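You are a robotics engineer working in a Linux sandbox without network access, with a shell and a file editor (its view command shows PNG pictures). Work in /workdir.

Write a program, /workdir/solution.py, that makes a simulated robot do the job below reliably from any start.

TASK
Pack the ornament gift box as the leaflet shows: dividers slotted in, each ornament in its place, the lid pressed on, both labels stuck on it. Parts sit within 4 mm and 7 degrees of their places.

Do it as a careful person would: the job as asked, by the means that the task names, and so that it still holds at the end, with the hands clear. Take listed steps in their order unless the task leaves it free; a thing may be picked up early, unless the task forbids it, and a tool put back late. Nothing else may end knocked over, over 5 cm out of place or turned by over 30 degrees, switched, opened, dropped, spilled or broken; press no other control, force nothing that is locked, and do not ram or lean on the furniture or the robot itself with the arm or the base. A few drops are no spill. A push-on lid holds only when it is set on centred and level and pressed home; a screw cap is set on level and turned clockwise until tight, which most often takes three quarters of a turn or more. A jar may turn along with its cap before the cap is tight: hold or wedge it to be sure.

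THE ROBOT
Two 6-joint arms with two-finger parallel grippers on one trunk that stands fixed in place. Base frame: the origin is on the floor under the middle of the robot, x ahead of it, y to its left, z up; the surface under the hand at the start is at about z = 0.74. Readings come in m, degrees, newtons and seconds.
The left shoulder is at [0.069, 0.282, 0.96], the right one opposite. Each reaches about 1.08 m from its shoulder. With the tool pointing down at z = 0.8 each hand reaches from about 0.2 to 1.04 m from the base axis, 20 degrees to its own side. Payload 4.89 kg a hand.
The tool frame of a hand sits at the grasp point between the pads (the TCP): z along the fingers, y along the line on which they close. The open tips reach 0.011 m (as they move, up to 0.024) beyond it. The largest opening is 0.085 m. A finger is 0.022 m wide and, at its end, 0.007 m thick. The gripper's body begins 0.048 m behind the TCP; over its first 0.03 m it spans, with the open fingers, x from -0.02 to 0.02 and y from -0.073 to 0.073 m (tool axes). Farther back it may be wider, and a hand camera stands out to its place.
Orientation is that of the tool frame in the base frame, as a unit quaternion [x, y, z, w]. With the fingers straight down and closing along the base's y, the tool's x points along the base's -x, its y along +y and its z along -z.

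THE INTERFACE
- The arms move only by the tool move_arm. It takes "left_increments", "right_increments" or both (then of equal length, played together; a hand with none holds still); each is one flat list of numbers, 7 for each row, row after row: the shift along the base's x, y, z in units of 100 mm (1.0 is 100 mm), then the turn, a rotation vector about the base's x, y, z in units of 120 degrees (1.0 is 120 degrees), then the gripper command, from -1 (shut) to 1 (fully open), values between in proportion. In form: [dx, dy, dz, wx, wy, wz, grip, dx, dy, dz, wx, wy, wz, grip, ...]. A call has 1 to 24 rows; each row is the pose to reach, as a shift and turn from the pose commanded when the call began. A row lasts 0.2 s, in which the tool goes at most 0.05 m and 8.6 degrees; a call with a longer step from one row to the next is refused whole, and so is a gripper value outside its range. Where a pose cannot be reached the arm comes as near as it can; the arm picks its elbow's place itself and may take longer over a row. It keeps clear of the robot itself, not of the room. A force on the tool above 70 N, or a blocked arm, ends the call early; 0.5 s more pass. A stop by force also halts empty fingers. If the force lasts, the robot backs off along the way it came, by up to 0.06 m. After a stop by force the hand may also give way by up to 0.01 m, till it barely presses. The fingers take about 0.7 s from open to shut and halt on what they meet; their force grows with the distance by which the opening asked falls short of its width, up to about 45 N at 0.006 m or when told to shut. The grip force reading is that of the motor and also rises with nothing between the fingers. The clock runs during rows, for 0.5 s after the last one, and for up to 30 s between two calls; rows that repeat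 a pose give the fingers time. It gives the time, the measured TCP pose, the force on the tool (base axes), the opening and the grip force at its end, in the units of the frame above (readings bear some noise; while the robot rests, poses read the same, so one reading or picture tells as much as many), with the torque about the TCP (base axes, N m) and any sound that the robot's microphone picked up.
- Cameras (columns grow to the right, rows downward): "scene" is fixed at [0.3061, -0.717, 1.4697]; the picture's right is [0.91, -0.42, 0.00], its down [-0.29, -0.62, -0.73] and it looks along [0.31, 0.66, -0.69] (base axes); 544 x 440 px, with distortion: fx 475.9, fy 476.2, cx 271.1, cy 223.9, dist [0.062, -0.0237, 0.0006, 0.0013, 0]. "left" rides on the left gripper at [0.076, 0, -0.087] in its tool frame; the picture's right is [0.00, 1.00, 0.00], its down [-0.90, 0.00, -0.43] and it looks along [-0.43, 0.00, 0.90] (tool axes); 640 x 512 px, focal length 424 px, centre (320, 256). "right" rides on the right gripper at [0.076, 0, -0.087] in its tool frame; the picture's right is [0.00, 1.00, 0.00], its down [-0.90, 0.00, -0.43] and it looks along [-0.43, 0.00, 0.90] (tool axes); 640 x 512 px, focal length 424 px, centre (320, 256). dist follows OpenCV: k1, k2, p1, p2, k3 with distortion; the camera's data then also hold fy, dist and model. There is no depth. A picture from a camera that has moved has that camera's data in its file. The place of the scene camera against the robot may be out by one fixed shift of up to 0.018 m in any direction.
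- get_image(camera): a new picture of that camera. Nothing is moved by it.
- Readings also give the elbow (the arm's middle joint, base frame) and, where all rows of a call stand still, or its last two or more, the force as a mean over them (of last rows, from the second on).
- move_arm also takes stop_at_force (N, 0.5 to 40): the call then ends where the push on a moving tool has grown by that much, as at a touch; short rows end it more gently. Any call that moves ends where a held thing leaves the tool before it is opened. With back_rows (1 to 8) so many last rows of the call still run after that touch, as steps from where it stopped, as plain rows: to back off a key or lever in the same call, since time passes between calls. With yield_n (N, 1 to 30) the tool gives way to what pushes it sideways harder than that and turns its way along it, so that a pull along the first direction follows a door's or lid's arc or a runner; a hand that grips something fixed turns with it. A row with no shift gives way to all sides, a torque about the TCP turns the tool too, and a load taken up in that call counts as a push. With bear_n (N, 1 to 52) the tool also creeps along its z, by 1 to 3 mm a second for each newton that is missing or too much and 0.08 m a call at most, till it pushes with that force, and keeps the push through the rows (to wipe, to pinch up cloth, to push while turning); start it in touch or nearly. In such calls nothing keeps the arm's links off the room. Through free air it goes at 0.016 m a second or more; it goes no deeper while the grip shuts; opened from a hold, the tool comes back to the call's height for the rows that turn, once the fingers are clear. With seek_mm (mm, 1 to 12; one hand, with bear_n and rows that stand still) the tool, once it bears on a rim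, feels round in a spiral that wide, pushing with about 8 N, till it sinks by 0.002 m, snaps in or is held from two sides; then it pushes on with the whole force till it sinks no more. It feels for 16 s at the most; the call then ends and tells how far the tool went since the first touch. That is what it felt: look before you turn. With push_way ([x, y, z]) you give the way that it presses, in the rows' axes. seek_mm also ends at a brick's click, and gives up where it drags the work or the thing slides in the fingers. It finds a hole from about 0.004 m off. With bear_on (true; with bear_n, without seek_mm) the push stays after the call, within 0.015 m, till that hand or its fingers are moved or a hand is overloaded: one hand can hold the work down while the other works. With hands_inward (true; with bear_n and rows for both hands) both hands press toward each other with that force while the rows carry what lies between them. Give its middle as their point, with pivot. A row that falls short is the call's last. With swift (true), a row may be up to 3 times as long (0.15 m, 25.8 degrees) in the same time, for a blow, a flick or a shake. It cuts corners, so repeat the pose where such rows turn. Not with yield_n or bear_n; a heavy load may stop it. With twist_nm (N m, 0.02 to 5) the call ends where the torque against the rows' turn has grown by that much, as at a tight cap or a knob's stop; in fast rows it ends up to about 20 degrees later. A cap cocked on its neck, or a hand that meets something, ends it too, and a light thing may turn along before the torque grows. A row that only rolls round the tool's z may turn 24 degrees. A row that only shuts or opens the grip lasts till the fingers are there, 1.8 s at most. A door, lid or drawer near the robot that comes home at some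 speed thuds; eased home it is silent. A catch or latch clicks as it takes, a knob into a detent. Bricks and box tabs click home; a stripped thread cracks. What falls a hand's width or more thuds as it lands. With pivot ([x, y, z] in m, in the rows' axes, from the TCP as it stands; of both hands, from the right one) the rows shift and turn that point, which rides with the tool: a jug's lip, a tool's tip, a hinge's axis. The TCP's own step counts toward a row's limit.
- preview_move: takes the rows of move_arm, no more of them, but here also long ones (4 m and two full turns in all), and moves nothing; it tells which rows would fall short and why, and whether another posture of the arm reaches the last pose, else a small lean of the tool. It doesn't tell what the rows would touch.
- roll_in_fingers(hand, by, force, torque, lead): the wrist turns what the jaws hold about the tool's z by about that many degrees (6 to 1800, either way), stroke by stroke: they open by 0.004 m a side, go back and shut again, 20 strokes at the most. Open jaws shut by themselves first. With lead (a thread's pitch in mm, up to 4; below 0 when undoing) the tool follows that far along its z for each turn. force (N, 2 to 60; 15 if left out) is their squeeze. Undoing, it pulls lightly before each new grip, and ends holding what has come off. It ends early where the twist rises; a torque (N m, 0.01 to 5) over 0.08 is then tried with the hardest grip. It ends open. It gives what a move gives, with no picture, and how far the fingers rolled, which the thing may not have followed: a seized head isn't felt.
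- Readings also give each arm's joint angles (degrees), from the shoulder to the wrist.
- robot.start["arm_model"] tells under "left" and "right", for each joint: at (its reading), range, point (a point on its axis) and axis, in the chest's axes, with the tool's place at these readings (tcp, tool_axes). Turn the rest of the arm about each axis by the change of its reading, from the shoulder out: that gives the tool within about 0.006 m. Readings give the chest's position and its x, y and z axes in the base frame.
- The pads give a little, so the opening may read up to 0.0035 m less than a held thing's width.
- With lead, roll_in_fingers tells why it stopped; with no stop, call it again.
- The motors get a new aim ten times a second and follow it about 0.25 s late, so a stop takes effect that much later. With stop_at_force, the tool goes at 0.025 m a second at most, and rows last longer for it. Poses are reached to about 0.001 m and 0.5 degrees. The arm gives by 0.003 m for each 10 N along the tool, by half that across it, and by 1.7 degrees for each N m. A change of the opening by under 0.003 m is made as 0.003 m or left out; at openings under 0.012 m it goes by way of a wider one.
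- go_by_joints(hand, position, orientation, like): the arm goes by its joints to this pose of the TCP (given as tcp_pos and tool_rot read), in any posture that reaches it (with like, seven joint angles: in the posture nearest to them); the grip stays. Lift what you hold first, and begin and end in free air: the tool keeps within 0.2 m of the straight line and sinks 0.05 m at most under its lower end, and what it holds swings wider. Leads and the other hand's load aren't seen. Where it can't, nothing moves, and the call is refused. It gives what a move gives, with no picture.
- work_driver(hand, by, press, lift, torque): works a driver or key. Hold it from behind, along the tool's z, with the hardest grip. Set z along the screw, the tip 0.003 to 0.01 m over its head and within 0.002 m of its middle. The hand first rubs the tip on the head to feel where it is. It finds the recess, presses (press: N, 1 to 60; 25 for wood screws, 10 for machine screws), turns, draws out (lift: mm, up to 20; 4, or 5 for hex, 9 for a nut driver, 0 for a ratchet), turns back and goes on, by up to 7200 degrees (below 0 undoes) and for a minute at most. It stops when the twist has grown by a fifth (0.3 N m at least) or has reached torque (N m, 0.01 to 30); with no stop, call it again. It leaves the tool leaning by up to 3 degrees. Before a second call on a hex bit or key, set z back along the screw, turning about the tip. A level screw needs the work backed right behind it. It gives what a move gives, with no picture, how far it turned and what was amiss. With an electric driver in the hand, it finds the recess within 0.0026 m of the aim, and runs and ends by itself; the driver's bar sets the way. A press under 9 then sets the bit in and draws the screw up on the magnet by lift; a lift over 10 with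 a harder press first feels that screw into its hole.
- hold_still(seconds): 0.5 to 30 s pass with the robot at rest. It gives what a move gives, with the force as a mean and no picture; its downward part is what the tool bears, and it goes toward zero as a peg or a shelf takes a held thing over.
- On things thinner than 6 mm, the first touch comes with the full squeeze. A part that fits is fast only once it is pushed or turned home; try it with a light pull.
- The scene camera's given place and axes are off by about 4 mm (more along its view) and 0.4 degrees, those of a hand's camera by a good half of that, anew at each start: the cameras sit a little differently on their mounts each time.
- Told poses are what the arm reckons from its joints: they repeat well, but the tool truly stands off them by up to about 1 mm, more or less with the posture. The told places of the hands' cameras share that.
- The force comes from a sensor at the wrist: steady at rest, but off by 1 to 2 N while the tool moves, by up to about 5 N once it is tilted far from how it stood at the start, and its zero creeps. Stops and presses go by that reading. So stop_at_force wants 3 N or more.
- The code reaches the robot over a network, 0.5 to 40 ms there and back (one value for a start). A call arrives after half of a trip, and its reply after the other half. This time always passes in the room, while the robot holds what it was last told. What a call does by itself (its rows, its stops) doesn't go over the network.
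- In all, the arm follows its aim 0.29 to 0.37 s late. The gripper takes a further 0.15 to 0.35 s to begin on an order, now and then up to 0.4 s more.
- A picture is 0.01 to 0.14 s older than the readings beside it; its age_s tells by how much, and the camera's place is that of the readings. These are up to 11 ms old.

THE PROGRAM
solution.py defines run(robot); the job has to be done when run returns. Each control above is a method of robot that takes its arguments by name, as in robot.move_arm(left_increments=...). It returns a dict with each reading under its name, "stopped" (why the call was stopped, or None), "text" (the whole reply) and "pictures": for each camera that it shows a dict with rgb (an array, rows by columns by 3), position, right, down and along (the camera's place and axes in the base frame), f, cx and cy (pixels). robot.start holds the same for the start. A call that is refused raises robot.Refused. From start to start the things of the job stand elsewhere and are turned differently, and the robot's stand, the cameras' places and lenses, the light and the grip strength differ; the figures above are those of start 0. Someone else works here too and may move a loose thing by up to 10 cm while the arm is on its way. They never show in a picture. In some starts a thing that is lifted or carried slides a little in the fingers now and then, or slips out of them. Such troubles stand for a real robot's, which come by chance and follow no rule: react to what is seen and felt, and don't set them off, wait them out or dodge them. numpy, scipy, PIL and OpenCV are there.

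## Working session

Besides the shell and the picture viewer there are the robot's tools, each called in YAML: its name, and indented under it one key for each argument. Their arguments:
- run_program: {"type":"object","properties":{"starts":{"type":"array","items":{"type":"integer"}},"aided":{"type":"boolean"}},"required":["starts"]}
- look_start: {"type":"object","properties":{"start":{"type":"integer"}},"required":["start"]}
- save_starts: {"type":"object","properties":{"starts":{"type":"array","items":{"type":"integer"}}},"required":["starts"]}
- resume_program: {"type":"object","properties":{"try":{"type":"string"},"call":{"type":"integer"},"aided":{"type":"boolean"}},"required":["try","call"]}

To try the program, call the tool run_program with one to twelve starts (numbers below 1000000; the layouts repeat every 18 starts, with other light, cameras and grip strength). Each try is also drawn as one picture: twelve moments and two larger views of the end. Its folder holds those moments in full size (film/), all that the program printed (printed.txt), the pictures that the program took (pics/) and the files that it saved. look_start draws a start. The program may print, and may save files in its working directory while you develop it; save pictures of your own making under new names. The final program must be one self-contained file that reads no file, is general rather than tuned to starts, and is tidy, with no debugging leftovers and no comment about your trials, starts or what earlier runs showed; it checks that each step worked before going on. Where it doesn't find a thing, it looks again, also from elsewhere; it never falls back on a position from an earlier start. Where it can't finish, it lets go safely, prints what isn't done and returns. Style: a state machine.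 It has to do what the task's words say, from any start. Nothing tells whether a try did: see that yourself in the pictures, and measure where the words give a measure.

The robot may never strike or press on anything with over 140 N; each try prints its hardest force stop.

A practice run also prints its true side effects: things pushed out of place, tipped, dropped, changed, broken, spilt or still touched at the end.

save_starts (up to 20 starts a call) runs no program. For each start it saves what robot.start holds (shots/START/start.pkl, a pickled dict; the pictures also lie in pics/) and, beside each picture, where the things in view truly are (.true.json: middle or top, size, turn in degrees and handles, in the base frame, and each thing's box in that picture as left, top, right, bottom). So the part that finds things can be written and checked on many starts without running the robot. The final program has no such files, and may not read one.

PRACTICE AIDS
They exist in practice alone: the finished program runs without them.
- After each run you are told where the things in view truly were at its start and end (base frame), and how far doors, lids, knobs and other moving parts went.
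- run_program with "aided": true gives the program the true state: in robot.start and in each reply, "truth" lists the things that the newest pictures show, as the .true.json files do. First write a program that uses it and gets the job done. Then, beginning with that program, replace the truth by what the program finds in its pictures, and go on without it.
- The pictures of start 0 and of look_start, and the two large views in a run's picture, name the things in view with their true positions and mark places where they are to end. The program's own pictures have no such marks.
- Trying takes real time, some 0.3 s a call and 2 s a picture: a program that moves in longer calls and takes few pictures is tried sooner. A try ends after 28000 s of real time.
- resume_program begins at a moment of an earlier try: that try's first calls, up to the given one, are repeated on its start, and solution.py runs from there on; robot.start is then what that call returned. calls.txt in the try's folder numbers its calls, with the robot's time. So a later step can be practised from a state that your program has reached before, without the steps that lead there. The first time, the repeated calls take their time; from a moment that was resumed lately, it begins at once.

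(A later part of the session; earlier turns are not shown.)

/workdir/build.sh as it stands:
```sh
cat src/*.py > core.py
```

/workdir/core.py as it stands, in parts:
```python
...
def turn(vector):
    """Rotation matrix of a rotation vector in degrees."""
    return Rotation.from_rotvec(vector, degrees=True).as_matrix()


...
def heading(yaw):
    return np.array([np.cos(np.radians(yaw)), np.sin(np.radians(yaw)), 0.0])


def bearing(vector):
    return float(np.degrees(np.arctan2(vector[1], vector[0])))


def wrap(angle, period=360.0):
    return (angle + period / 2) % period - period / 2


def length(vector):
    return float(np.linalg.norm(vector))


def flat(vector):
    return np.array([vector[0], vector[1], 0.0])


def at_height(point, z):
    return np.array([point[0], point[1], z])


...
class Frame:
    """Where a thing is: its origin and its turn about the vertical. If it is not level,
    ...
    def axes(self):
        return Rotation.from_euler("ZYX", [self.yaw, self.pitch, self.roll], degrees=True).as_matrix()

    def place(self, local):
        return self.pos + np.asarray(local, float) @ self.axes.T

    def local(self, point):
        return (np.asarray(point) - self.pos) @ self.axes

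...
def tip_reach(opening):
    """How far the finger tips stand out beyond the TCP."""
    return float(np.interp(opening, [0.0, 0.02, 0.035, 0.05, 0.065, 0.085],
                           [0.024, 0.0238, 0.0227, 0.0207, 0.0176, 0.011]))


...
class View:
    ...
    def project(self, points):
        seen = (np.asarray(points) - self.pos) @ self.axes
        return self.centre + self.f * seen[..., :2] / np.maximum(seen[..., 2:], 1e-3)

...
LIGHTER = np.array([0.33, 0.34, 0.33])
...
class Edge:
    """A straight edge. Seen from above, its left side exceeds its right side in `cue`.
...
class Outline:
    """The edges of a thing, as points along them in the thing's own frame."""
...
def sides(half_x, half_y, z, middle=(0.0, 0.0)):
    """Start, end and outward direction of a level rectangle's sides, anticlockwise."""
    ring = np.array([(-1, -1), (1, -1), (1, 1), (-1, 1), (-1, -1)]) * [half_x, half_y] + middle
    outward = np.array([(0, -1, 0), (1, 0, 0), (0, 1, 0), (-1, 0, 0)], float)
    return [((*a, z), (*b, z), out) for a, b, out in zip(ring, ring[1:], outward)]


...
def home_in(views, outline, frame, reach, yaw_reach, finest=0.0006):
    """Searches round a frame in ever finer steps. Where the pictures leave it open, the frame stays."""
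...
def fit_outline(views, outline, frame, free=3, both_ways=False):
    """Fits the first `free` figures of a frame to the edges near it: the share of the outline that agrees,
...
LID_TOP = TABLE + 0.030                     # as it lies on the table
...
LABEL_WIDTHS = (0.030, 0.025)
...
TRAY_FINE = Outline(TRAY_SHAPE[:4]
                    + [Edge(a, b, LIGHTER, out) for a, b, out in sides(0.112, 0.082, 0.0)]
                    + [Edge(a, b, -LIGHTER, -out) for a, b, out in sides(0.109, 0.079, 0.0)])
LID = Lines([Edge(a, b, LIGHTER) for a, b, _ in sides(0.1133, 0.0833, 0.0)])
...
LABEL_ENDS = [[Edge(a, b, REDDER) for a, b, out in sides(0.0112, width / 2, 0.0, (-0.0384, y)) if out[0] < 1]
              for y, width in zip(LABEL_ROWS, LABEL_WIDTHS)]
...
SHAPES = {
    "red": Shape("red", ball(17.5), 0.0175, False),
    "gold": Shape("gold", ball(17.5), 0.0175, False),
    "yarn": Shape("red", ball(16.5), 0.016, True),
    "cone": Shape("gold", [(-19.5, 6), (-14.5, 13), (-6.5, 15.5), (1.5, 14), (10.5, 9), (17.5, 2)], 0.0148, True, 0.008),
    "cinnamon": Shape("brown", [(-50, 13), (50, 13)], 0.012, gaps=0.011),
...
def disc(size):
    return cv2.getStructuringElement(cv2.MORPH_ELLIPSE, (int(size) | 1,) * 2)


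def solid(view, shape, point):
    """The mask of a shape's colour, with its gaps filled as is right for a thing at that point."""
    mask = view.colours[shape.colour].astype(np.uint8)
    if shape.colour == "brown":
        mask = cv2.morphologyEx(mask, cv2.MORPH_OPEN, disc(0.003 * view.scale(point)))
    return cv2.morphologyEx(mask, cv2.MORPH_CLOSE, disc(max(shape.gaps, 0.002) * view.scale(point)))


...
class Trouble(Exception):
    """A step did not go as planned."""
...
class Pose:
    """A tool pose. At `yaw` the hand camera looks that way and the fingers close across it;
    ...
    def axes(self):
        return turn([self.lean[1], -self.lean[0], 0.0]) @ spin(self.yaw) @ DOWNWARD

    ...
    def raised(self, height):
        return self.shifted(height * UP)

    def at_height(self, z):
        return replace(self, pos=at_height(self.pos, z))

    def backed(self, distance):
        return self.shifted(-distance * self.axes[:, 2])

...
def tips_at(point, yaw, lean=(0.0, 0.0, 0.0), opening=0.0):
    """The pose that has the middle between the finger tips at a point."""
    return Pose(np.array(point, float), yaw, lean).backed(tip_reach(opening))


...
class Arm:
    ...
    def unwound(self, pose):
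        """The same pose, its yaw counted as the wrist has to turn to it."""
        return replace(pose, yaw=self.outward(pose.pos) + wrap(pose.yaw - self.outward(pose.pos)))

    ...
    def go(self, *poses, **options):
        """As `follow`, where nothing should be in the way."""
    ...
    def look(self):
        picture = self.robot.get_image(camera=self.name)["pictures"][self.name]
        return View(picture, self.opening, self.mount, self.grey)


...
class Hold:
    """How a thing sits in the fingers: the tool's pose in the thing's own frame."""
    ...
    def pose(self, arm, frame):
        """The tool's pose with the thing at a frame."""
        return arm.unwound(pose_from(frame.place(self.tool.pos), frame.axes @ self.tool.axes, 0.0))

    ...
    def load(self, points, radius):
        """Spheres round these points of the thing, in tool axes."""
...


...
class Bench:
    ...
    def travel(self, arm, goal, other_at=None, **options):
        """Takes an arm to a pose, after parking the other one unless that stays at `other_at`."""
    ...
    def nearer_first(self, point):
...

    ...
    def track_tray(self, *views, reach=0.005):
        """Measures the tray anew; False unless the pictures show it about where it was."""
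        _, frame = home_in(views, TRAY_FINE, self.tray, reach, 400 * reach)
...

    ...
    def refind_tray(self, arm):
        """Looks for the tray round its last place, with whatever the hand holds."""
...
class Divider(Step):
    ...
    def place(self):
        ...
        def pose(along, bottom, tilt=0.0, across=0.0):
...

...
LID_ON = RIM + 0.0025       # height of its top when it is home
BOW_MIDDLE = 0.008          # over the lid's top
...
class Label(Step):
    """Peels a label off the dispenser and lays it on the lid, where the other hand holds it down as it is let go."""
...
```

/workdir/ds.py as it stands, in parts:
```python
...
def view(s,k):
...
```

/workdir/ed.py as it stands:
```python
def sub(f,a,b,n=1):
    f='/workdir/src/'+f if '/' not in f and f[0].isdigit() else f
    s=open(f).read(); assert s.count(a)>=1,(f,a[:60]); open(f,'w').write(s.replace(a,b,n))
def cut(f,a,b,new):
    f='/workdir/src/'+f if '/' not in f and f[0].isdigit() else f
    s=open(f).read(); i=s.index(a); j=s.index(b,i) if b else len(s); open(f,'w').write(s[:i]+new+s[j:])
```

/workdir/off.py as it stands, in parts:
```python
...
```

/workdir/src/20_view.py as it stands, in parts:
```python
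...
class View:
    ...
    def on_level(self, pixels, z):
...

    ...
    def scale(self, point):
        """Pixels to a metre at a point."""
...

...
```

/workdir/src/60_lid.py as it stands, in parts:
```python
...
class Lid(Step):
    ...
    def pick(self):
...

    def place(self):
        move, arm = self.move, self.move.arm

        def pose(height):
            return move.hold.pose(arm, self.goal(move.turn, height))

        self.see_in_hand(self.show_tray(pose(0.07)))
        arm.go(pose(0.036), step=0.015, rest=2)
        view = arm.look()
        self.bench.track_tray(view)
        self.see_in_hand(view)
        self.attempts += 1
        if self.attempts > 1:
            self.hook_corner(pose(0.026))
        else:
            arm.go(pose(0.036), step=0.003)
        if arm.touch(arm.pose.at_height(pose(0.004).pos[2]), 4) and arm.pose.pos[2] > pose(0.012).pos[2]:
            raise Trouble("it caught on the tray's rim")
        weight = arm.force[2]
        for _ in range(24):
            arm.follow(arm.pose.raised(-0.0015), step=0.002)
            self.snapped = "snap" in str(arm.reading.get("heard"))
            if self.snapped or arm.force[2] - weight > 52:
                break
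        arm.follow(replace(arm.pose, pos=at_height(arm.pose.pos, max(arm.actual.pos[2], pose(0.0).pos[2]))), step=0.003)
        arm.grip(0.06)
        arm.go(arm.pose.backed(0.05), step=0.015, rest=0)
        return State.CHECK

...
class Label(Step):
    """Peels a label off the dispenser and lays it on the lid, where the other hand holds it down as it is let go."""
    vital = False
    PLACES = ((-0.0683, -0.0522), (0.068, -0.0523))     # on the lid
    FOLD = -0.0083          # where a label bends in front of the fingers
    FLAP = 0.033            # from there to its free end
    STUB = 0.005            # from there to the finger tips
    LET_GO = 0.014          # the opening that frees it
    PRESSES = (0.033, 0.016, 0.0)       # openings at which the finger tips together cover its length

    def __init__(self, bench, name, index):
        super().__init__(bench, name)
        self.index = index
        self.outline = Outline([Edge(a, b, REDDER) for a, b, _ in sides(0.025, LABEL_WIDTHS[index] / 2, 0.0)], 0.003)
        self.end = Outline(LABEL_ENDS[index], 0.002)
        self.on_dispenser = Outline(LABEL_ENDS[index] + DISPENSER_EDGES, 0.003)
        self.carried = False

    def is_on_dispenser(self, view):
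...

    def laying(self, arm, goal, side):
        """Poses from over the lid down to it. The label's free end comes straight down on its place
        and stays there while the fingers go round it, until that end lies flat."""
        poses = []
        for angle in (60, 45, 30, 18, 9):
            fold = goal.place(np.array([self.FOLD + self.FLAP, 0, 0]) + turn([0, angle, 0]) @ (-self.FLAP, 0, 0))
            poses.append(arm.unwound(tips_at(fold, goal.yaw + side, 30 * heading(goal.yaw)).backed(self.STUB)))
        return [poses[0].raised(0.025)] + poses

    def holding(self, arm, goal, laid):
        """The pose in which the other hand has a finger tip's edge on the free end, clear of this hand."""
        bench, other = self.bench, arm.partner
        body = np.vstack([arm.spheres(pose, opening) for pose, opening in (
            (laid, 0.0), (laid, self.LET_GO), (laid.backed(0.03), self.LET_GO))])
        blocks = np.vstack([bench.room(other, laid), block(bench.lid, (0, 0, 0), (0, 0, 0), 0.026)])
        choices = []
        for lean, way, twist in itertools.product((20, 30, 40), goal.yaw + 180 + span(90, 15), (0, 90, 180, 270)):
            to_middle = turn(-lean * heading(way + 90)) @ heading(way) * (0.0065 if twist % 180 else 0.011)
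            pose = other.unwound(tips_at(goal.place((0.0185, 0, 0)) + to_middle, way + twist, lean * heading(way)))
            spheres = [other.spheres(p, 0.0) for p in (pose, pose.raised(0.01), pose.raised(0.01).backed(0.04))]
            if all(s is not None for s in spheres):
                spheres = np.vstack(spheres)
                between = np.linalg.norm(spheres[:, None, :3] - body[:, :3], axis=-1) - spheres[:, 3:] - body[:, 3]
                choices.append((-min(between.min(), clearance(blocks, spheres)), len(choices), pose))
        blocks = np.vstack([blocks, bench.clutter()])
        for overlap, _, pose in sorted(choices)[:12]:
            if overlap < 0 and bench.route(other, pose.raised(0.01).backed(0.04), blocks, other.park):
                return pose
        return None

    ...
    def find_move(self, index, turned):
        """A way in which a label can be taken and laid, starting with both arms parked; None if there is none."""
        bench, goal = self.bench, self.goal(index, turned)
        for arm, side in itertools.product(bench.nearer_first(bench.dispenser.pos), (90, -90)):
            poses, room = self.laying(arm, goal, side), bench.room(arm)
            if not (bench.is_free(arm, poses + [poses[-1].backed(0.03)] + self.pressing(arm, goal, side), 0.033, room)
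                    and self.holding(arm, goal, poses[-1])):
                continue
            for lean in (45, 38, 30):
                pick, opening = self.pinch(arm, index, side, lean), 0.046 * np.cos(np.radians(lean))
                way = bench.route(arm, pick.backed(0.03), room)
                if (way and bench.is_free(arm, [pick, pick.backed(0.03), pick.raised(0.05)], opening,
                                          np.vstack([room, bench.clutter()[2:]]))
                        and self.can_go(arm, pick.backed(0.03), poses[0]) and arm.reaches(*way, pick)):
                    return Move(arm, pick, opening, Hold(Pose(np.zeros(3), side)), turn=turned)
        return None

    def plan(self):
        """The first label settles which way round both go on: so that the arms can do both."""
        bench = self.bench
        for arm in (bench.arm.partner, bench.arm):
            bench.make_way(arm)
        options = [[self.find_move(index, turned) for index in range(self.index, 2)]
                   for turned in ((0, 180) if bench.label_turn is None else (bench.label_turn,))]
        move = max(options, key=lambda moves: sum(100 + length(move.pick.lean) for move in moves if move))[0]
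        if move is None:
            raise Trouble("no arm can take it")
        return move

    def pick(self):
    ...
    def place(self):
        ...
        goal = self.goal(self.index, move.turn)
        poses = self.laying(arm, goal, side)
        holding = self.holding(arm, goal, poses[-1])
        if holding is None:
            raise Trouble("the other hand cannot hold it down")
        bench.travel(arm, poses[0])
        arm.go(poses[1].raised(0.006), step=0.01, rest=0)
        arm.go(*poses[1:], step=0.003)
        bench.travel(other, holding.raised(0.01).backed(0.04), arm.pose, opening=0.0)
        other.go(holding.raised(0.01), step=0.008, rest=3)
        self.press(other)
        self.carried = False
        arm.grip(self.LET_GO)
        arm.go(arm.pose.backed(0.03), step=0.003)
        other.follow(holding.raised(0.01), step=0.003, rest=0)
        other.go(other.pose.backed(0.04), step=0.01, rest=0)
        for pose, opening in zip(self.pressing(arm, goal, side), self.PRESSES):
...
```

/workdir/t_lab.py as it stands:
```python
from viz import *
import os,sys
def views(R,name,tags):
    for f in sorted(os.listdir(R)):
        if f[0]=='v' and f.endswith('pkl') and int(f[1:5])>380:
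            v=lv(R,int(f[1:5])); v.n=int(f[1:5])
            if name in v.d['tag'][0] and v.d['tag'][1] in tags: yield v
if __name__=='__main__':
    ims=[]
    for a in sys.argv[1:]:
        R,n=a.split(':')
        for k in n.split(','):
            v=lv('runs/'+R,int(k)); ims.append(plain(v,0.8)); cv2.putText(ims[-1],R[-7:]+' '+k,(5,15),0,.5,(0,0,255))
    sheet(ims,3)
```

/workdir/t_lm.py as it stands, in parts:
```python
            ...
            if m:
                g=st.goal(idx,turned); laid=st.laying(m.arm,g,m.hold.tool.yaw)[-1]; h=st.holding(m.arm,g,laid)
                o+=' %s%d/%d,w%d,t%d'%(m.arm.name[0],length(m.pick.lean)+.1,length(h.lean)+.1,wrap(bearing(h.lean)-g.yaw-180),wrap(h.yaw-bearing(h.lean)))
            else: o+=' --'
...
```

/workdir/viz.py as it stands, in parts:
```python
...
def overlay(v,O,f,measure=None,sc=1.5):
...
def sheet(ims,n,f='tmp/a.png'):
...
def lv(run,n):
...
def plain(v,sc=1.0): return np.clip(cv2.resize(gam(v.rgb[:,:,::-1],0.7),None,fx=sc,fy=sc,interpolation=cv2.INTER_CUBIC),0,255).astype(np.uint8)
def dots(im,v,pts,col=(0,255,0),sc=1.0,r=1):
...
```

```bash
cd /workdir && cat > t_near.py <<'E'
from viz import *
import os,sys,glob,re
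ims=[]
for R in sorted(glob.glob('runs/%s_*'%sys.argv[1])):
    seen=re.findall(r'seen \S+ (\[.*?\] \S+)',open(R+'/log.txt').read()); done=set()
    for f in sorted(os.listdir(R)):
        if f[0]=='v' and f.endswith('pkl'):
            d=pickle.load(open(R+'/'+f,'rb'))
            if 'label' in d['tag'][0] and d['tag'][1]=='place' and d['tag'][0] not in done:
                done.add(d['tag'][0]); v=lv(R,int(f[1:5])); T=Frame(v.tray.pos,v.tray.yaw+180*(abs(wrap(bearing(v.pose.lean)-v.tray.yaw))>90))
                _,fr=home_in([v],TRAY_FINE,v.tray,.005,2.); s,fr=fit_outline([v],TRAY_FINE,fr,both_ways=True)
                L=Frame(at_height(v.tray.pos,LID_ON),v.tray.yaw); sc,L=home_in([v],LID,L,.005,2.); s2,L=fit_outline([v],LID,L,both_ways=True); s3,L3=fit_outline([v],LID,L,free=4)
                P=Label.PLACES['caution' in d['tag'][0]]
                def e(f): g=Frame(f.pos,T.yaw+wrap(f.yaw-T.yaw,180)); return np.r_[(T.local(g.place((*P,0)))[:2]-P)*1000,wrap(f.yaw-T.yaw,180)].round(1)
                print(R[5:],f[1:5],'side %d'%wrap(v.pose.yaw-T.yaw),'tray %.2f'%s,e(fr),'lid %.2f'%(s2),e(L),e(L3),'%.1f'%((L3.pos[2]-LID_ON)*1000),seen[len(done)-1:len(done)])
                ims.append(overlay(v,LID,L,sc=.8))
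sheet(ims[:9],3)
E
python3 t_near.py 072
```

```text
072_start24 0084 side 90 tray 0.96 [-0.7 -1.2  0.2] lid 0.96 [-1.  -0.2  0.2] [-1.  -0.2  0.2] 0.2 ['[0.1 0.9 0. ] 0.0']
072_start24 0131 side 89 tray 0.63 [-0.9 -0.5  0.2] lid 0.61 [-0.9  0.6  0.2] [-0.9  0.6  0.2] 0.0 ['[0.8 1.8 0. ] 0.0']
072_start3 0086 side -90 tray 0.84 [-0.1  0.6 -0. ] lid 0.44 [-0.3  0.9 -0.1] [-0.2  0.3 -0.1] -0.8 ['[ 1.7 -0.1  0. ] 0.0']
072_start3 0134 side -90 tray 0.78 [-1.  -0.2 -0. ] lid 0.71 [-1.  0.  0.] [-1.  0.  0.] 0.0 ['[0.1 0.8 0. ] 0.0']
072_start31 0082 side 90 tray 0.80 [-0.5 -1.3  0.1] lid 0.90 [-0.9 -0.2  0.1] [-0.8 -0.1  0. ] -0.4 ['[0.2 1.8 0. ] 0.0']
072_start31 0128 side 90 tray 0.54 [-0.6 -1.3  0. ] lid 0.73 [-0.9 -0.2 -0. ] [-0.9 -0.2 -0. ] -0.0 ['[0.3 2.4 0. ] 0.0']
072_start32 0085 side -89 tray 0.32 [-1.8  0.5  0. ] lid 0.89 [-0.2  0.6  0.1] [-0.2  0.3  0.1] -0.4 ['[0. 0. 0.] 0.0']
072_start32 0131 side -89 tray 0.90 [-0.8  0.6 -0. ] lid 0.31 [-1.   0.7  0.1] [-1.   0.7  0.1] 0.0 ['[-3.2 -0.8  0. ] 1.3']
```

View /workdir/tmp/a.png

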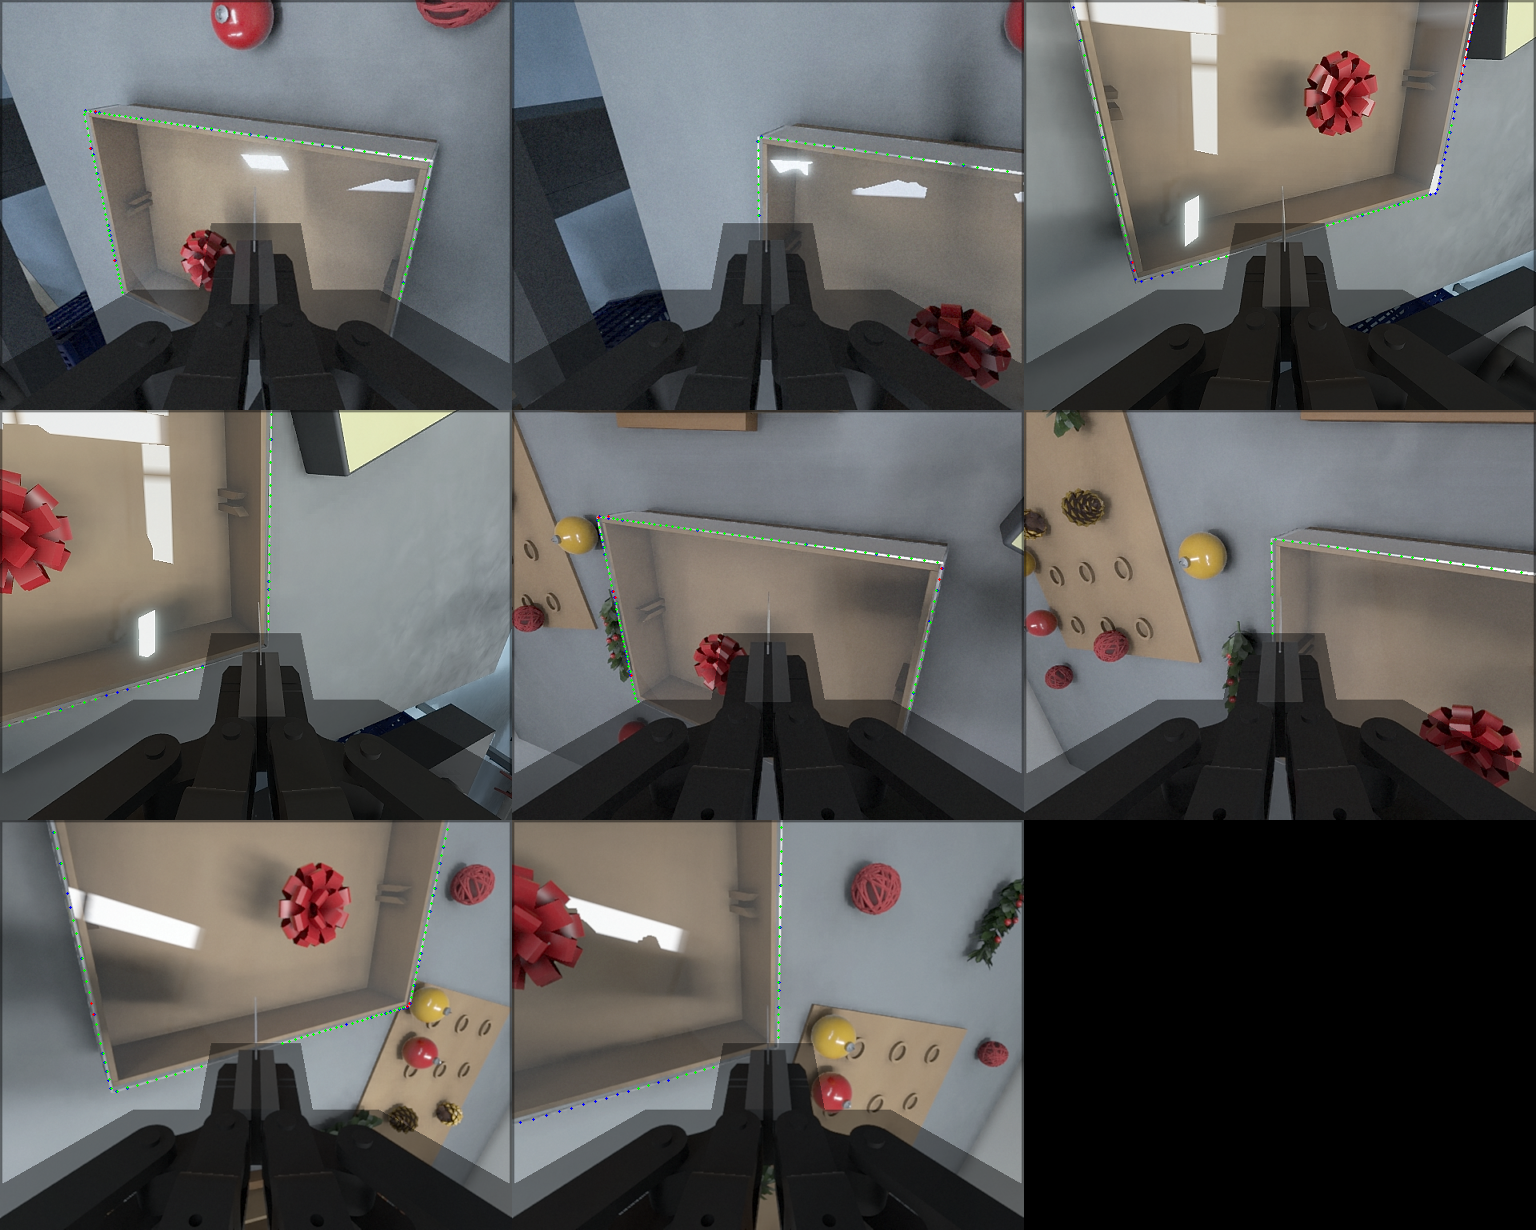

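```bash
cd /workdir && awk '/caution label pick/,/caution label check/' runs/072_start32/moves.txt | cut -c1-125; ls runs/072_start32 | tail -12 | tr '\n' ' '; python3 t_lab.py 072_start32:128,131,137,139,141,162
```

```text
-- the caution label pick
119 r t242 [ 399.8 -459.8 1079.5] F [0.2 0.3 0.1] T [-30.  40. -10.] w 85.2 rows 11 stop None 
121 r t247 [591.7 -62.7 954.1] F [-0.4 -0.1 -0.5] T [-10. -60.   0.] w 85.2 rows 15 stop None 
123 r t252 [ 589.9 -356.7  818.1] F [-0.3  0.5  0.8] T [-80.  80. -70.] w 32.8 rows 17 stop None 
125 r t253 [ 591.7 -355.3  814.6] F [-0.6  0.2  0.5] T [-50.  20. -40.] w 32.8 rows 1 stop None 
126 r t255 [ 608.8 -349.7  797.2] F [-0.1  0.3  0.5] T [-50.  50. -30.] w 32.8 rows 7 stop 5 
127 r t257 [ 608.8 -349.7  797.2] F [-0.4  0.1  0.7] T [-50.  30. -40.] w 0.3 rows 2 stop None 
128 r t260 [ 608.7 -349.6  846.7] F [-0.9  0.2  0.3] T [-20. -30. -60.] w 0.3 rows 12 stop None 
-- the caution label place
130 r t264 [634.3  14.4 864.6] F [-1.3  0.7  1.3] T [-160. -190.  -30.] w 0.3 rows 17 stop None 
132 r t267 [634.4  14.4 864.4] F [-0.9  0.5  1.4] T [-150. -180.  -10.] w 0.3 rows 4 stop None 
133 r t268 [634.5  14.3 845.7] F [-1.3  0.7  1.7] T [-200. -220.  -50.] w 0.3 rows 2 stop None 
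134 r t271 [639.9  -0.7 816.4] F [-0.6  0.9  1.7] T [-200. -180.  -20.] w 0.3 rows 15 stop None 
135 l t274 [613.2  71.2 849.7] F [ 1.   0.5 -1.5] T [-150.   10. -120.] w 0.0 rows 12 stop None 
136 l t277 [622.3  47.3 819.4] F [ 0.8  0.4 -2. ] T [-190.  -10. -140.] w 0.0 rows 9 stop None 
138 l t280 [622.4  47.5 806.7] F [ 0.9 -0.5 -0.5] T [-180.  -10. -120.] w 0.0 rows 11 stop 8 stopped in row 11 (left hand): t
140 l t282 [622.3  47.4 806. ] F [-1.2 -0.3 11.5] T [-290.  -50.  -90.] w 0.0 rows 9 stop None 
142 r t284 [639.6  -0.5 816.9] F [-1.3  0.8  1.8] T [-210. -230.  -50.] w 13.9 rows 2 stop None 
143 r t287 [644.8 -14.7 842.4] F [-0.7  0.5  1. ] T [-120. -130.  -30.] w 13.9 rows 11 stop None 
144 l t289 [622.4  47.3 818.7] F [ 0.6 -0.4 -1.8] T [-100.  -60. -120.] w 0.0 rows 7 stop None 
145 l t291 [613.3  71.4 848.6] F [ 0.7 -0.8 -3. ] T [-140.  -80.  -70.] w 0.0 rows 5 stop None 
146 l t294 [ 400.   350.  1079.4] F [ 0.2 -0.7 -1.1] T [ 80.  10. -20.] w 0.0 rows 12 stop None 
147 r t296 [633.1  20.1 837.5] F [-0.2 -0.4  0. ] T [60.  0. 10.] w 32.8 rows 7 stop None 
148 r t298 [632.1  20.  817.4] F [ 0.2 -0.1 -0.1] T [30. 20.  0.] w 32.8 rows 5 stop None 
149 r t300 [632.2  20.4 809. ] F [ 0.1 -0.1  1.4] T [-30.   0.  20.] w 33.2 rows 11 stop 8 stopped in row 9 (right hand): the
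150 r t302 [632.3  20.5 808.7] F [-2.4 -1.7 12.6] T [-120.   90.    0.] w 33.2 rows 9 stop None 
151 r t304 [632.   20.4 817.3] F [-0.4  0.3 -0.5] T [-50. -50.   0.] w 32.8 rows 5 stop None 
152 r t306 [632.2  20.3 818.4] F [-0.5  0.4 -0.6] T [-50. -60. -10.] w 16.0 rows 5 stop None 
153 r t308 [632.2  20.5 810.2] F [0.  0.  1.1] T [-20. -10.  10.] w 16.0 rows 11 stop 8 stopped in row 8 (right hand): the fo
154 r t311 [632.3  20.6 810. ] F [-2.8 -1.3 12.7] T [-160.   60.  -10.] w 16.0 rows 9 stop None 
155 r t312 [632.3  20.2 818.2] F [-0.1  0.5 -0.7] T [-70. -10. -20.] w 16.0 rows 5 stop None 
156 r t315 [632.2  20.2 818.2] F [-0.2  0.8 -0.5] T [-120.  -30.  -30.] w 0.0 rows 5 stop None 
157 r t317 [632.5  20.6 809.8] F [-0.3  0.1  1.5] T [-50.  30.   0.] w 0.0 rows 11 stop 8 stopped in row 9 (right hand): the 
158 r t319 [632.6  20.7 809.6] F [-2.8 -1.5 12.9] T [-100.   90.  -10.] w 0.0 rows 9 stop None 
159 r t321 [632.4  20.5 818.4] F [-0.4  0.6 -0.3] T [-90. -40. -20.] w 0.0 rows 6 stop None 
160 r t323 [632.6  20.7 879.8] F [-0.3  0.4 -0.4] T [-50. -20.   0.] w 0.0 rows 3 stop None 
-- the caution label check
v0093.pkl v0095.pkl v0116.pkl v0118.pkl v0122.pkl v0124.pkl v0129.pkl v0131.pkl v0137.pkl v0139.pkl v0141.pkl v0162.pkl Traceback (most recent call last):
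  File "/workdir/t_lab.py", line 13, in <module>
    v=lv('runs/'+R,int(k)); ims.append(plain(v,0.8)); cv2.putText(ims[-1],R[-7:]+' '+k,(5,15),0,.5,(0,0,255))
  File "/workdir/viz.py", line 18, in lv
    d=pickle.load(open(glob.glob(f'/workdir/runs/{run:03d}_*')[0]+f'/v{n:04d}.pkl','rb')) if isinstance(run,int) else pickle.load(open(f'{run}/v{n:04d}.pkl','rb'))
                                                                                                                                  ~~~~^^^^^^^^^^^^^^^^^^^^^^^^^^^^
FileNotFoundError: [Errno 2] No such file or directory: 'runs/072_start32/v0128.pkl'
```

```bash
cd /workdir && cat > t_crop.py <<'E'
from viz import *
import sys
ims=[]
for a in sys.argv[1:]:
    R,n=a.split(':')
    for k in n.split(','):
        v=lv('runs/'+R,int(k)); tip=v.pose.pos+v.pose.axes[:,2]*tip_reach(v.d['opening']); c=v.project(tip).astype(int)
        im=plain(v)[c[1]-110:c[1]+90,c[0]-130:c[0]+130]; im=cv2.resize(im,None,fx=2,fy=2,interpolation=cv2.INTER_CUBIC); cv2.putText(im,R[-7:]+' '+k,(5,15),0,.5,(0,255,255)); ims.append(im)
sheet(ims,3)
E
python3 t_crop.py 072_start32:137,139,141,91,93,95
```

```text
(no output)
```

View /workdir/tmp/a.png

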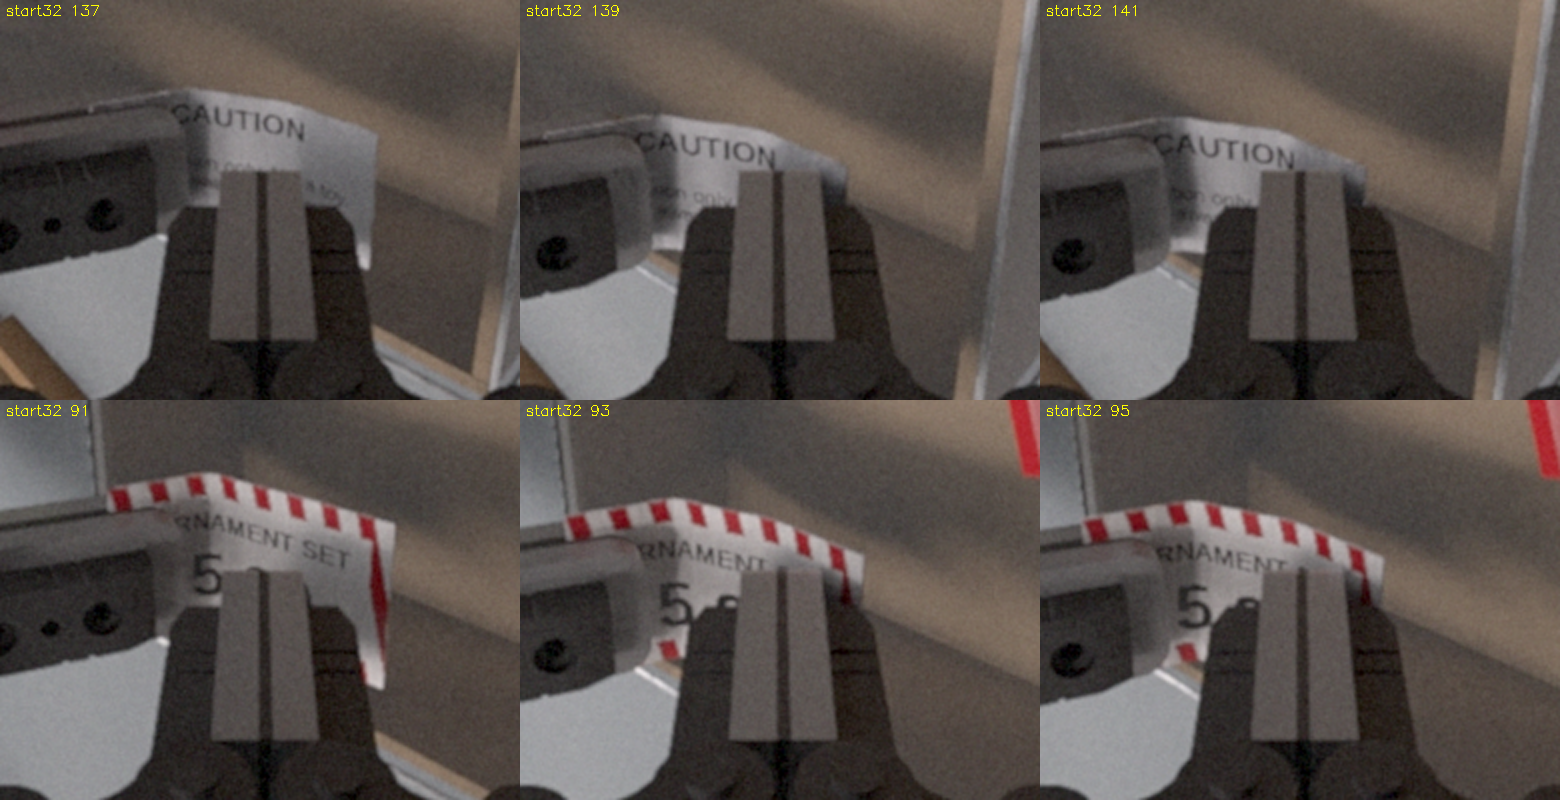

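```bash
cd /workdir && cat > t_crop2.py <<'E'
from viz import *
import sys
ims=[]
for a in sys.argv[1:]:
    R,n=a.split(':')
    for k in n.split(','):
        v=lv('runs/'+R,int(k)); A=v.pose.axes; tip=v.pose.pos+A[:,2]*tip_reach(v.d['opening']); c=v.project(tip).astype(int)
        im=plain(v,3.)
        w=.0125 if 'caution' in v.d['tag'][0] else .015
        for L in (.005,.038): dots(im,v,[tip+A[:,2]*L-A[:,0]*w+A[:,1]*s for s in (-.002,.002)],sc=3.)
        im=im[3*(c[1]-80):3*(c[1]+20),3*(c[0]-20):3*(c[0]+20)].copy();  cv2.putText(im,R[-2:]+' '+k,(5,15),0,.5,(0,255,255)); ims.append(im)
sheet(ims,12)
E
python3 t_crop2.py 072_start24:81,84,128,131 072_start3:86,134 072_start31:82,128 072_start32:82,85,129,131
```

```text
Traceback (most recent call last):
  File "/workdir/t_crop2.py", line 7, in <module>
    v=lv('runs/'+R,int(k)); A=v.pose.axes; tip=v.pose.pos+A[:,2]*tip_reach(v.d['opening']); c=v.project(tip).astype(int)
  File "/workdir/viz.py", line 18, in lv
    d=pickle.load(open(glob.glob(f'/workdir/runs/{run:03d}_*')[0]+f'/v{n:04d}.pkl','rb')) if isinstance(run,int) else pickle.load(open(f'{run}/v{n:04d}.pkl','rb'))
                                                                                                                                  ~~~~^^^^^^^^^^^^^^^^^^^^^^^^^^^^
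FileNotFoundError: [Errno 2] No such file or directory: 'runs/072_start32/v0082.pkl'
```

View /workdir/tmp/a.png

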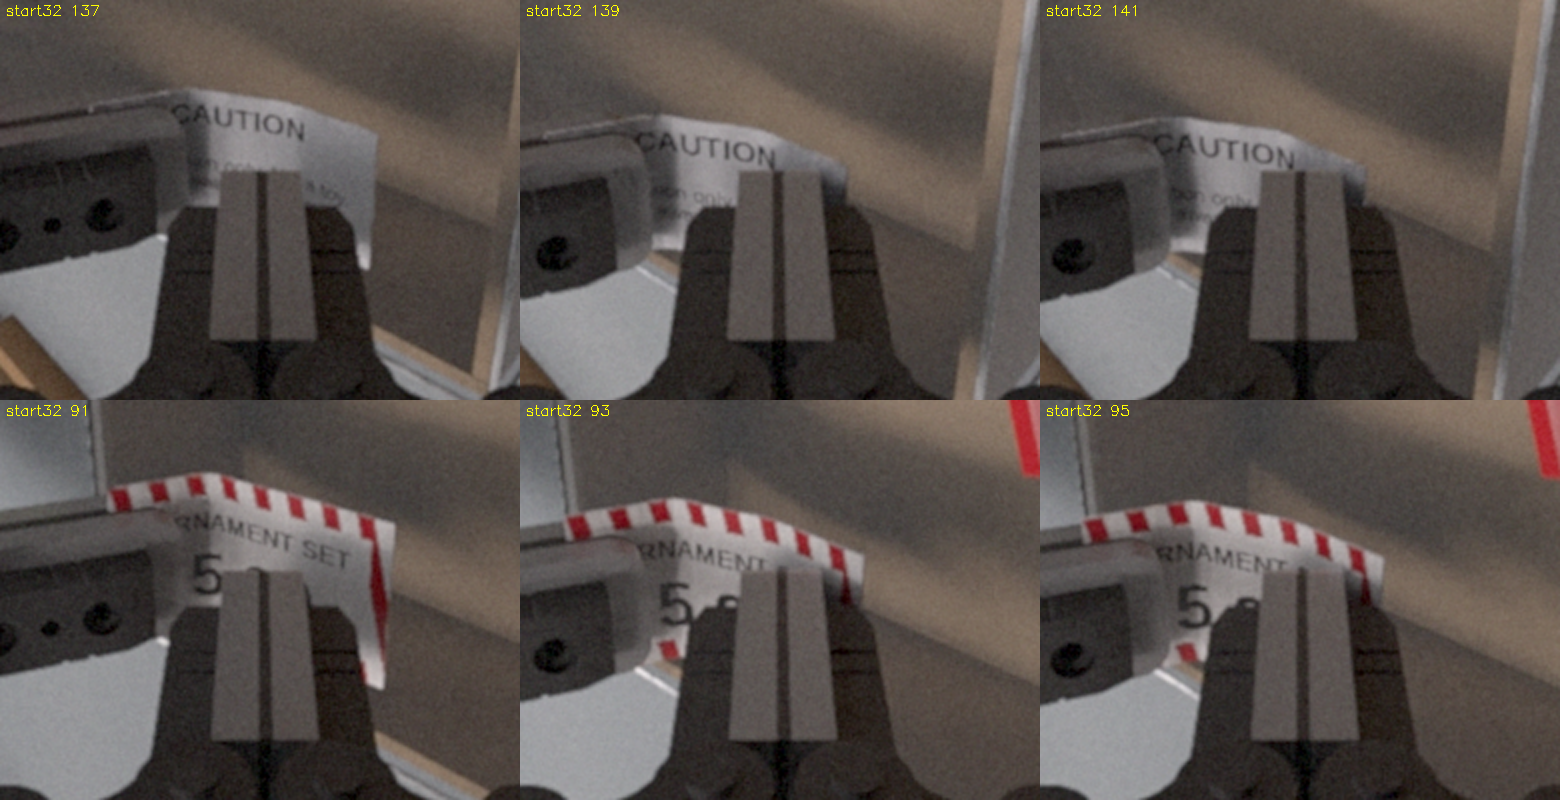

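```bash
cd /workdir && python3 t_crop2.py 072_start24:81,84,128,131 072_start3:86,134 072_start31:82,128 072_start32:83,85,129,131
```

```text
(no output)
```

View /workdir/tmp/a.png

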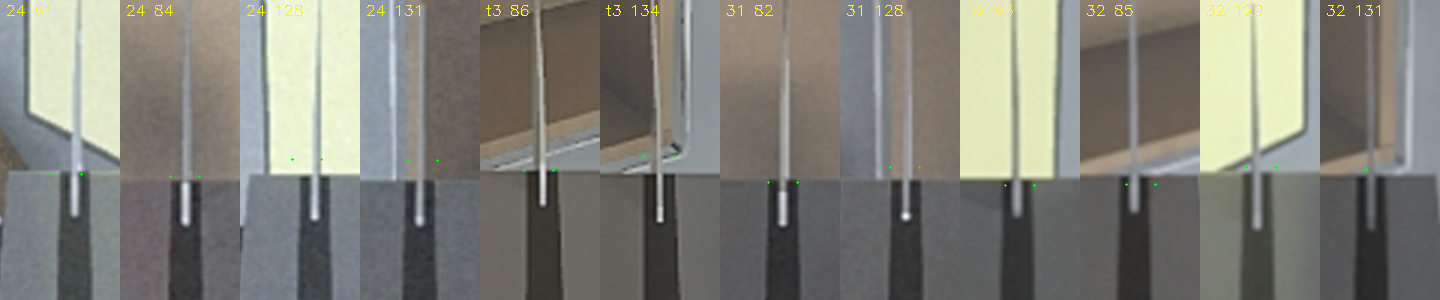

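```bash
cd /workdir && python3 - <<'E'
from ed import *
f='src/60_lid.py'
cut(f,'    def laying(self, arm, goal, side):','    def holding(self',
'''    def laying(self, arm, goal, tool):
        """Poses from over the lid down to it, the tool turned and leaning as given. The label's free end comes
        straight down on its place and stays there while the fingers go round it, until that end lies flat."""
        lean, poses = length(tool.lean), []
        for angle in np.linspace(90 - lean, 0.4 * lean - 3, 5):
            fold = goal.place(np.array([0.025, 0, 0]) + turn([0, angle, 0]) @ (-self.FLAP, 0, 0))
            poses.append(arm.unwound(tips_at(fold, goal.yaw + tool.yaw, lean * heading(goal.yaw)).backed(self.STUB)))
        return [poses[0].raised(0.025)] + poses

''')
sub(f,'''    FOLD = -0.0083          # where a label bends in front of the fingers
    FLAP = 0.033            # from there to its free end
    STUB = 0.005            # from there to the finger tips
''','''    FLAP = 0.0333           # from a label's free end to where it bends in front of the fingers
    STUB = 0.005            # from there to the finger tips
''')
sub(f,"itertools.product((20, 30, 40), goal.yaw","itertools.product((0, 10, 20, 30, 40), goal.yaw")
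sub(f,'''        for arm, side in itertools.product(bench.nearer_first(bench.dispenser.pos), (90, -90)):
            poses, room = self.laying(arm, goal, side), bench.room(arm)
''','''        for slope, arm, side in itertools.product((30, 45), bench.nearer_first(bench.dispenser.pos), (90, -90)):
            tool = Pose(np.zeros(3), side, (slope, 0, 0))
            poses, room = self.laying(arm, goal, tool), bench.room(arm)
''')
sub(f,"Hold(Pose(np.zeros(3), side)), turn=turned)","Hold(tool), turn=turned)")
sub(f,"sum(100 + length(move.pick.lean) for move in moves if move))[0]","sum(\n            100 + length(move.pick.lean) - length(move.hold.tool.lean) for move in moves if move))[0]")
sub(f,'''        self.end = Outline(LABEL_ENDS[index], 0.002)
''','''        self.end = Outline(LABEL_ENDS[index], 0.002)
        self.free_end = Outline([Edge((a[0], a[1], 0.1 * (0.025 - a[0])), (b[0], b[1], 0.1 * (0.025 - b[0])), LIGHTER)
                                 for a, b, _ in sides(0.01, LABEL_WIDTHS[index] / 2, 0.0, (0.015, 0.0))[:3]], 0.0015)
''')
cut(f,'    def place(self):\n        bench, move, arm = self.bench, self.move, self.move.arm\n        other, side','        bench.travel(other, holding.raised',
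'''    def lay(self, goal):
        """Lays the free end on the lid, and anew while it is seen to lie off its place."""
        arm, aim, poses = self.move.arm, goal, []
        for _ in range(3):
            if poses:
                arm.go(*poses[-2::-1], step=0.003)
            poses = self.laying(arm, aim, self.move.hold.tool)
            arm.go(poses[0], poses[1].raised(0.006), step=0.01, rest=0)
            arm.go(*poses[1:], step=0.003, rest=2)
            share, lying = home_in([arm.look()], self.free_end, goal, 0.007, 8.0, 0.0004)
            if share < 0.45 or length(lying.pos - goal.pos) < 0.0015:
                break
            aim = Frame(aim.pos + goal.pos - lying.pos, aim.yaw + goal.yaw - lying.yaw)

    def place(self):
        bench, move, arm = self.bench, self.move, self.move.arm
        other, side = arm.partner, move.hold.tool.yaw
        bench.travel(arm, self.laying(arm, self.goal(self.index, move.turn), move.hold.tool)[0], rest=2)
        measured = bench.tray
        if bench.track_tray(arm.look()) and length(bench.tray.pos - measured.pos) < 0.0045:
            bench.tray = measured
        else:
            bench.refind_tray(arm)
        goal = self.goal(self.index, move.turn)
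        poses = self.laying(arm, goal, move.hold.tool)
        holding = self.holding(arm, goal, poses[-1])
        if holding is None:
            raise Trouble("the other hand cannot hold it down")
        bench.travel(arm, poses[0], rest=0)
        self.lay(goal)
''')
E
sh build.sh; sed -i 's/st.laying(m.arm,g,m.hold.tool.yaw)/st.laying(m.arm,g,m.hold.tool)/; s/length(m.pick.lean)+.1,length(h.lean)/length(m.pick.lean)+.1,length(m.hold.tool.lean)+.1,length(h.lean)/; s/%s%d\/%d,/%s%d\/%d\/%d,/' t_lm.py; python3 t_lm.py 052_start8 067_start18
```

```text
052_start8   tray [ 0.66 -0.02] 3 | r45/30/40,w15,t90 r45/45/40,w89,t-90 | -- r45/30/40,w0,t89 13s
067_start18  tray [ 0.68 -0.02] 86 | r45/30/40,w0,t90 r38/30/40,w0,t90 | l45/30/40,w0,t89 l45/30/40,w0,t-90 19s
```

```bash
cd /workdir && cat > t_bow.py <<'E'
from viz import *
import sys,os
def spot(view):
    level=LID_TOP+BOW_MIDDLE
    mask=solid(view,SHAPES['bow'],view.on_level(view.centre,level))*view.clear
    radius=cv2.distanceTransform(np.pad(mask,1),cv2.DIST_L2,5)[1:-1,1:-1]
    out=[]
    for r,c in np.argwhere((radius>8)&(radius==cv2.dilate(radius,disc(25)))):
        p=view.on_level(np.array([c,r],float),level); out.append((radius[r,c]/view.scale(p)*1000,p))
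    return out
for R in open('layouts.txt').read().split():
    R='runs/'+R; lid=pickle.load(open(R+'/state%02d.pkl'%(1 if os.path.exists(R+'/state01.pkl') else 16),'rb'))['lid']
    B=[];O=[]
    for f in sorted(f for f in os.listdir(R) if f[0]=='v' and f.endswith('pkl'))[:6]:
        v=lv(R,int(f[1:5])); v.grey=pickle.load(open(R+'/v0019.pkl','rb'))['grey'] if v.grey is None and os.path.exists(R+'/v0019.pkl') else v.grey
        s=spot(v); b=[r for r,p in s if length(flat(p-lid.pos))<.02]; B+=[round(max(b),1)] if b else []; O+=[round(r,1) for r,p in s if length(flat(p-lid.pos))>=.02]
    print(R[5:],np.array(B),np.array(sorted(O)[::-1][:4]))
E
python3 t_bow.py; grep -n "def scale" -A4 src/20_view.py; grep -n "lid" runs/070_start15/log.txt | head; grep -n -A12 "#16" runs/067_start29/log.txt; grep -n -A8 "#16" runs/070_start15/log.txt
```

```text
067_start18 [18.3 18.8] [15.8 15.4 15.4 15.3]
052_start1 [ 9.9 17.4] [15.9 15.5 15.3 15.3]
069_start2 [18.3 18.7 19. ] [15.8 15.8 15.5 15.5]
069_start3 [16.3 17.6 16.2] [15.7 15.6 15.4 14.9]
052_start4 [17.1 17.3] [15.9 15.8 15.4 13.5]
68:    def scale(self, point):
69-        """Pixels to a metre at a point."""
70-        return self.f / ((point - self.pos) @ self.axes[:, 2])
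71-
72-    @cached_property
3:   check>done @38 cpu 15 [-1.5  1.7  0.   0.1  0.3  0.1] [ 1.6 -0.2  1.7  0.1 -0.  -0. ] lid Frame(pos=array([ 0.8, -0.4,  0.8]), yaw=np.float64(7.69557110049872), pitch=np.float64(0.0), roll=np.float64(0.0)) trayerr [ 0.3  1.5 -0.3]
4:#16 the lid  @38 t=94
14:Not done: the lid (it was not found); the price label; the caution label
4:#16 the lid  @38 t=103
5-   find>pick @40 cpu 1
6-   pick>place @49 cpu 0 right lean 0 yaw -8 open 60 w 38.9 
7-      ! 50 stopped in row 17 (right hand): the held thing left the tool; the commanded pose is now th w 27.7
8-the lid: the right arm stopped in row 17 (right hand): the held thing left the tool
9-   recover>check @50 cpu 0
10-   check>find @52 cpu 1 trayerr [ 1.3 -0.6  0.5]
11-   find>search @59 cpu 1
12-   search>find @78 cpu 2
13-   find>search @80 cpu 0
14-   search>find @99 cpu 2
15-   find>search @101 cpu 0
16-   search>find @120 cpu 3
4:#16 the lid  @38 t=94
5-   find>pick @40 cpu 1
6-   pick>find @42 cpu 0 right lean 0 yaw 98 open 60 w 85.1 
7-   find>search @51 cpu 1
8-   search>find @70 cpu 2
9-   find>search @70 cpu 0
10-   search>find @89 cpu 2
11-   find>search @89 cpu 0
12-   search>find @108 cpu 2Traceback (most recent call last):
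  File "/workdir/t_bow.py", line 16, in <module>
    s=spot(v); b=[r for r,p in s if length(flat(p-lid.pos))<.02]; B+=[round(max(b),1)] if b else []; O+=[round(r,1) for r,p in s if length(flat(p-lid.pos))>=.02]
  File "/workdir/t_bow.py", line 5, in spot
    mask=solid(view,SHAPES['bow'],view.on_level(view.centre,level))*view.clear
         ~~~~~^^^^^^^^^^^^^^^^^^^^^^^^^^^^^^^^^^^^^^^^^^^^^^^^^^^^^
  File "/workdir/core.py", line 542, in solid
    mask = view.colours[shape.colour].astype(np.uint8)
           ^^^^^^^^^^^^
    val = self.func(instance)
  File "/workdir/core.py", line 172, in colours
    logs = np.log(self.smooth + 4) - self.grey
           ~~~~~~~~~~~~~~~~~~~~~~~~^~~~~~~~~~~
TypeError: unsupported operand type(s) for -: 'float' and 'NoneType'
```

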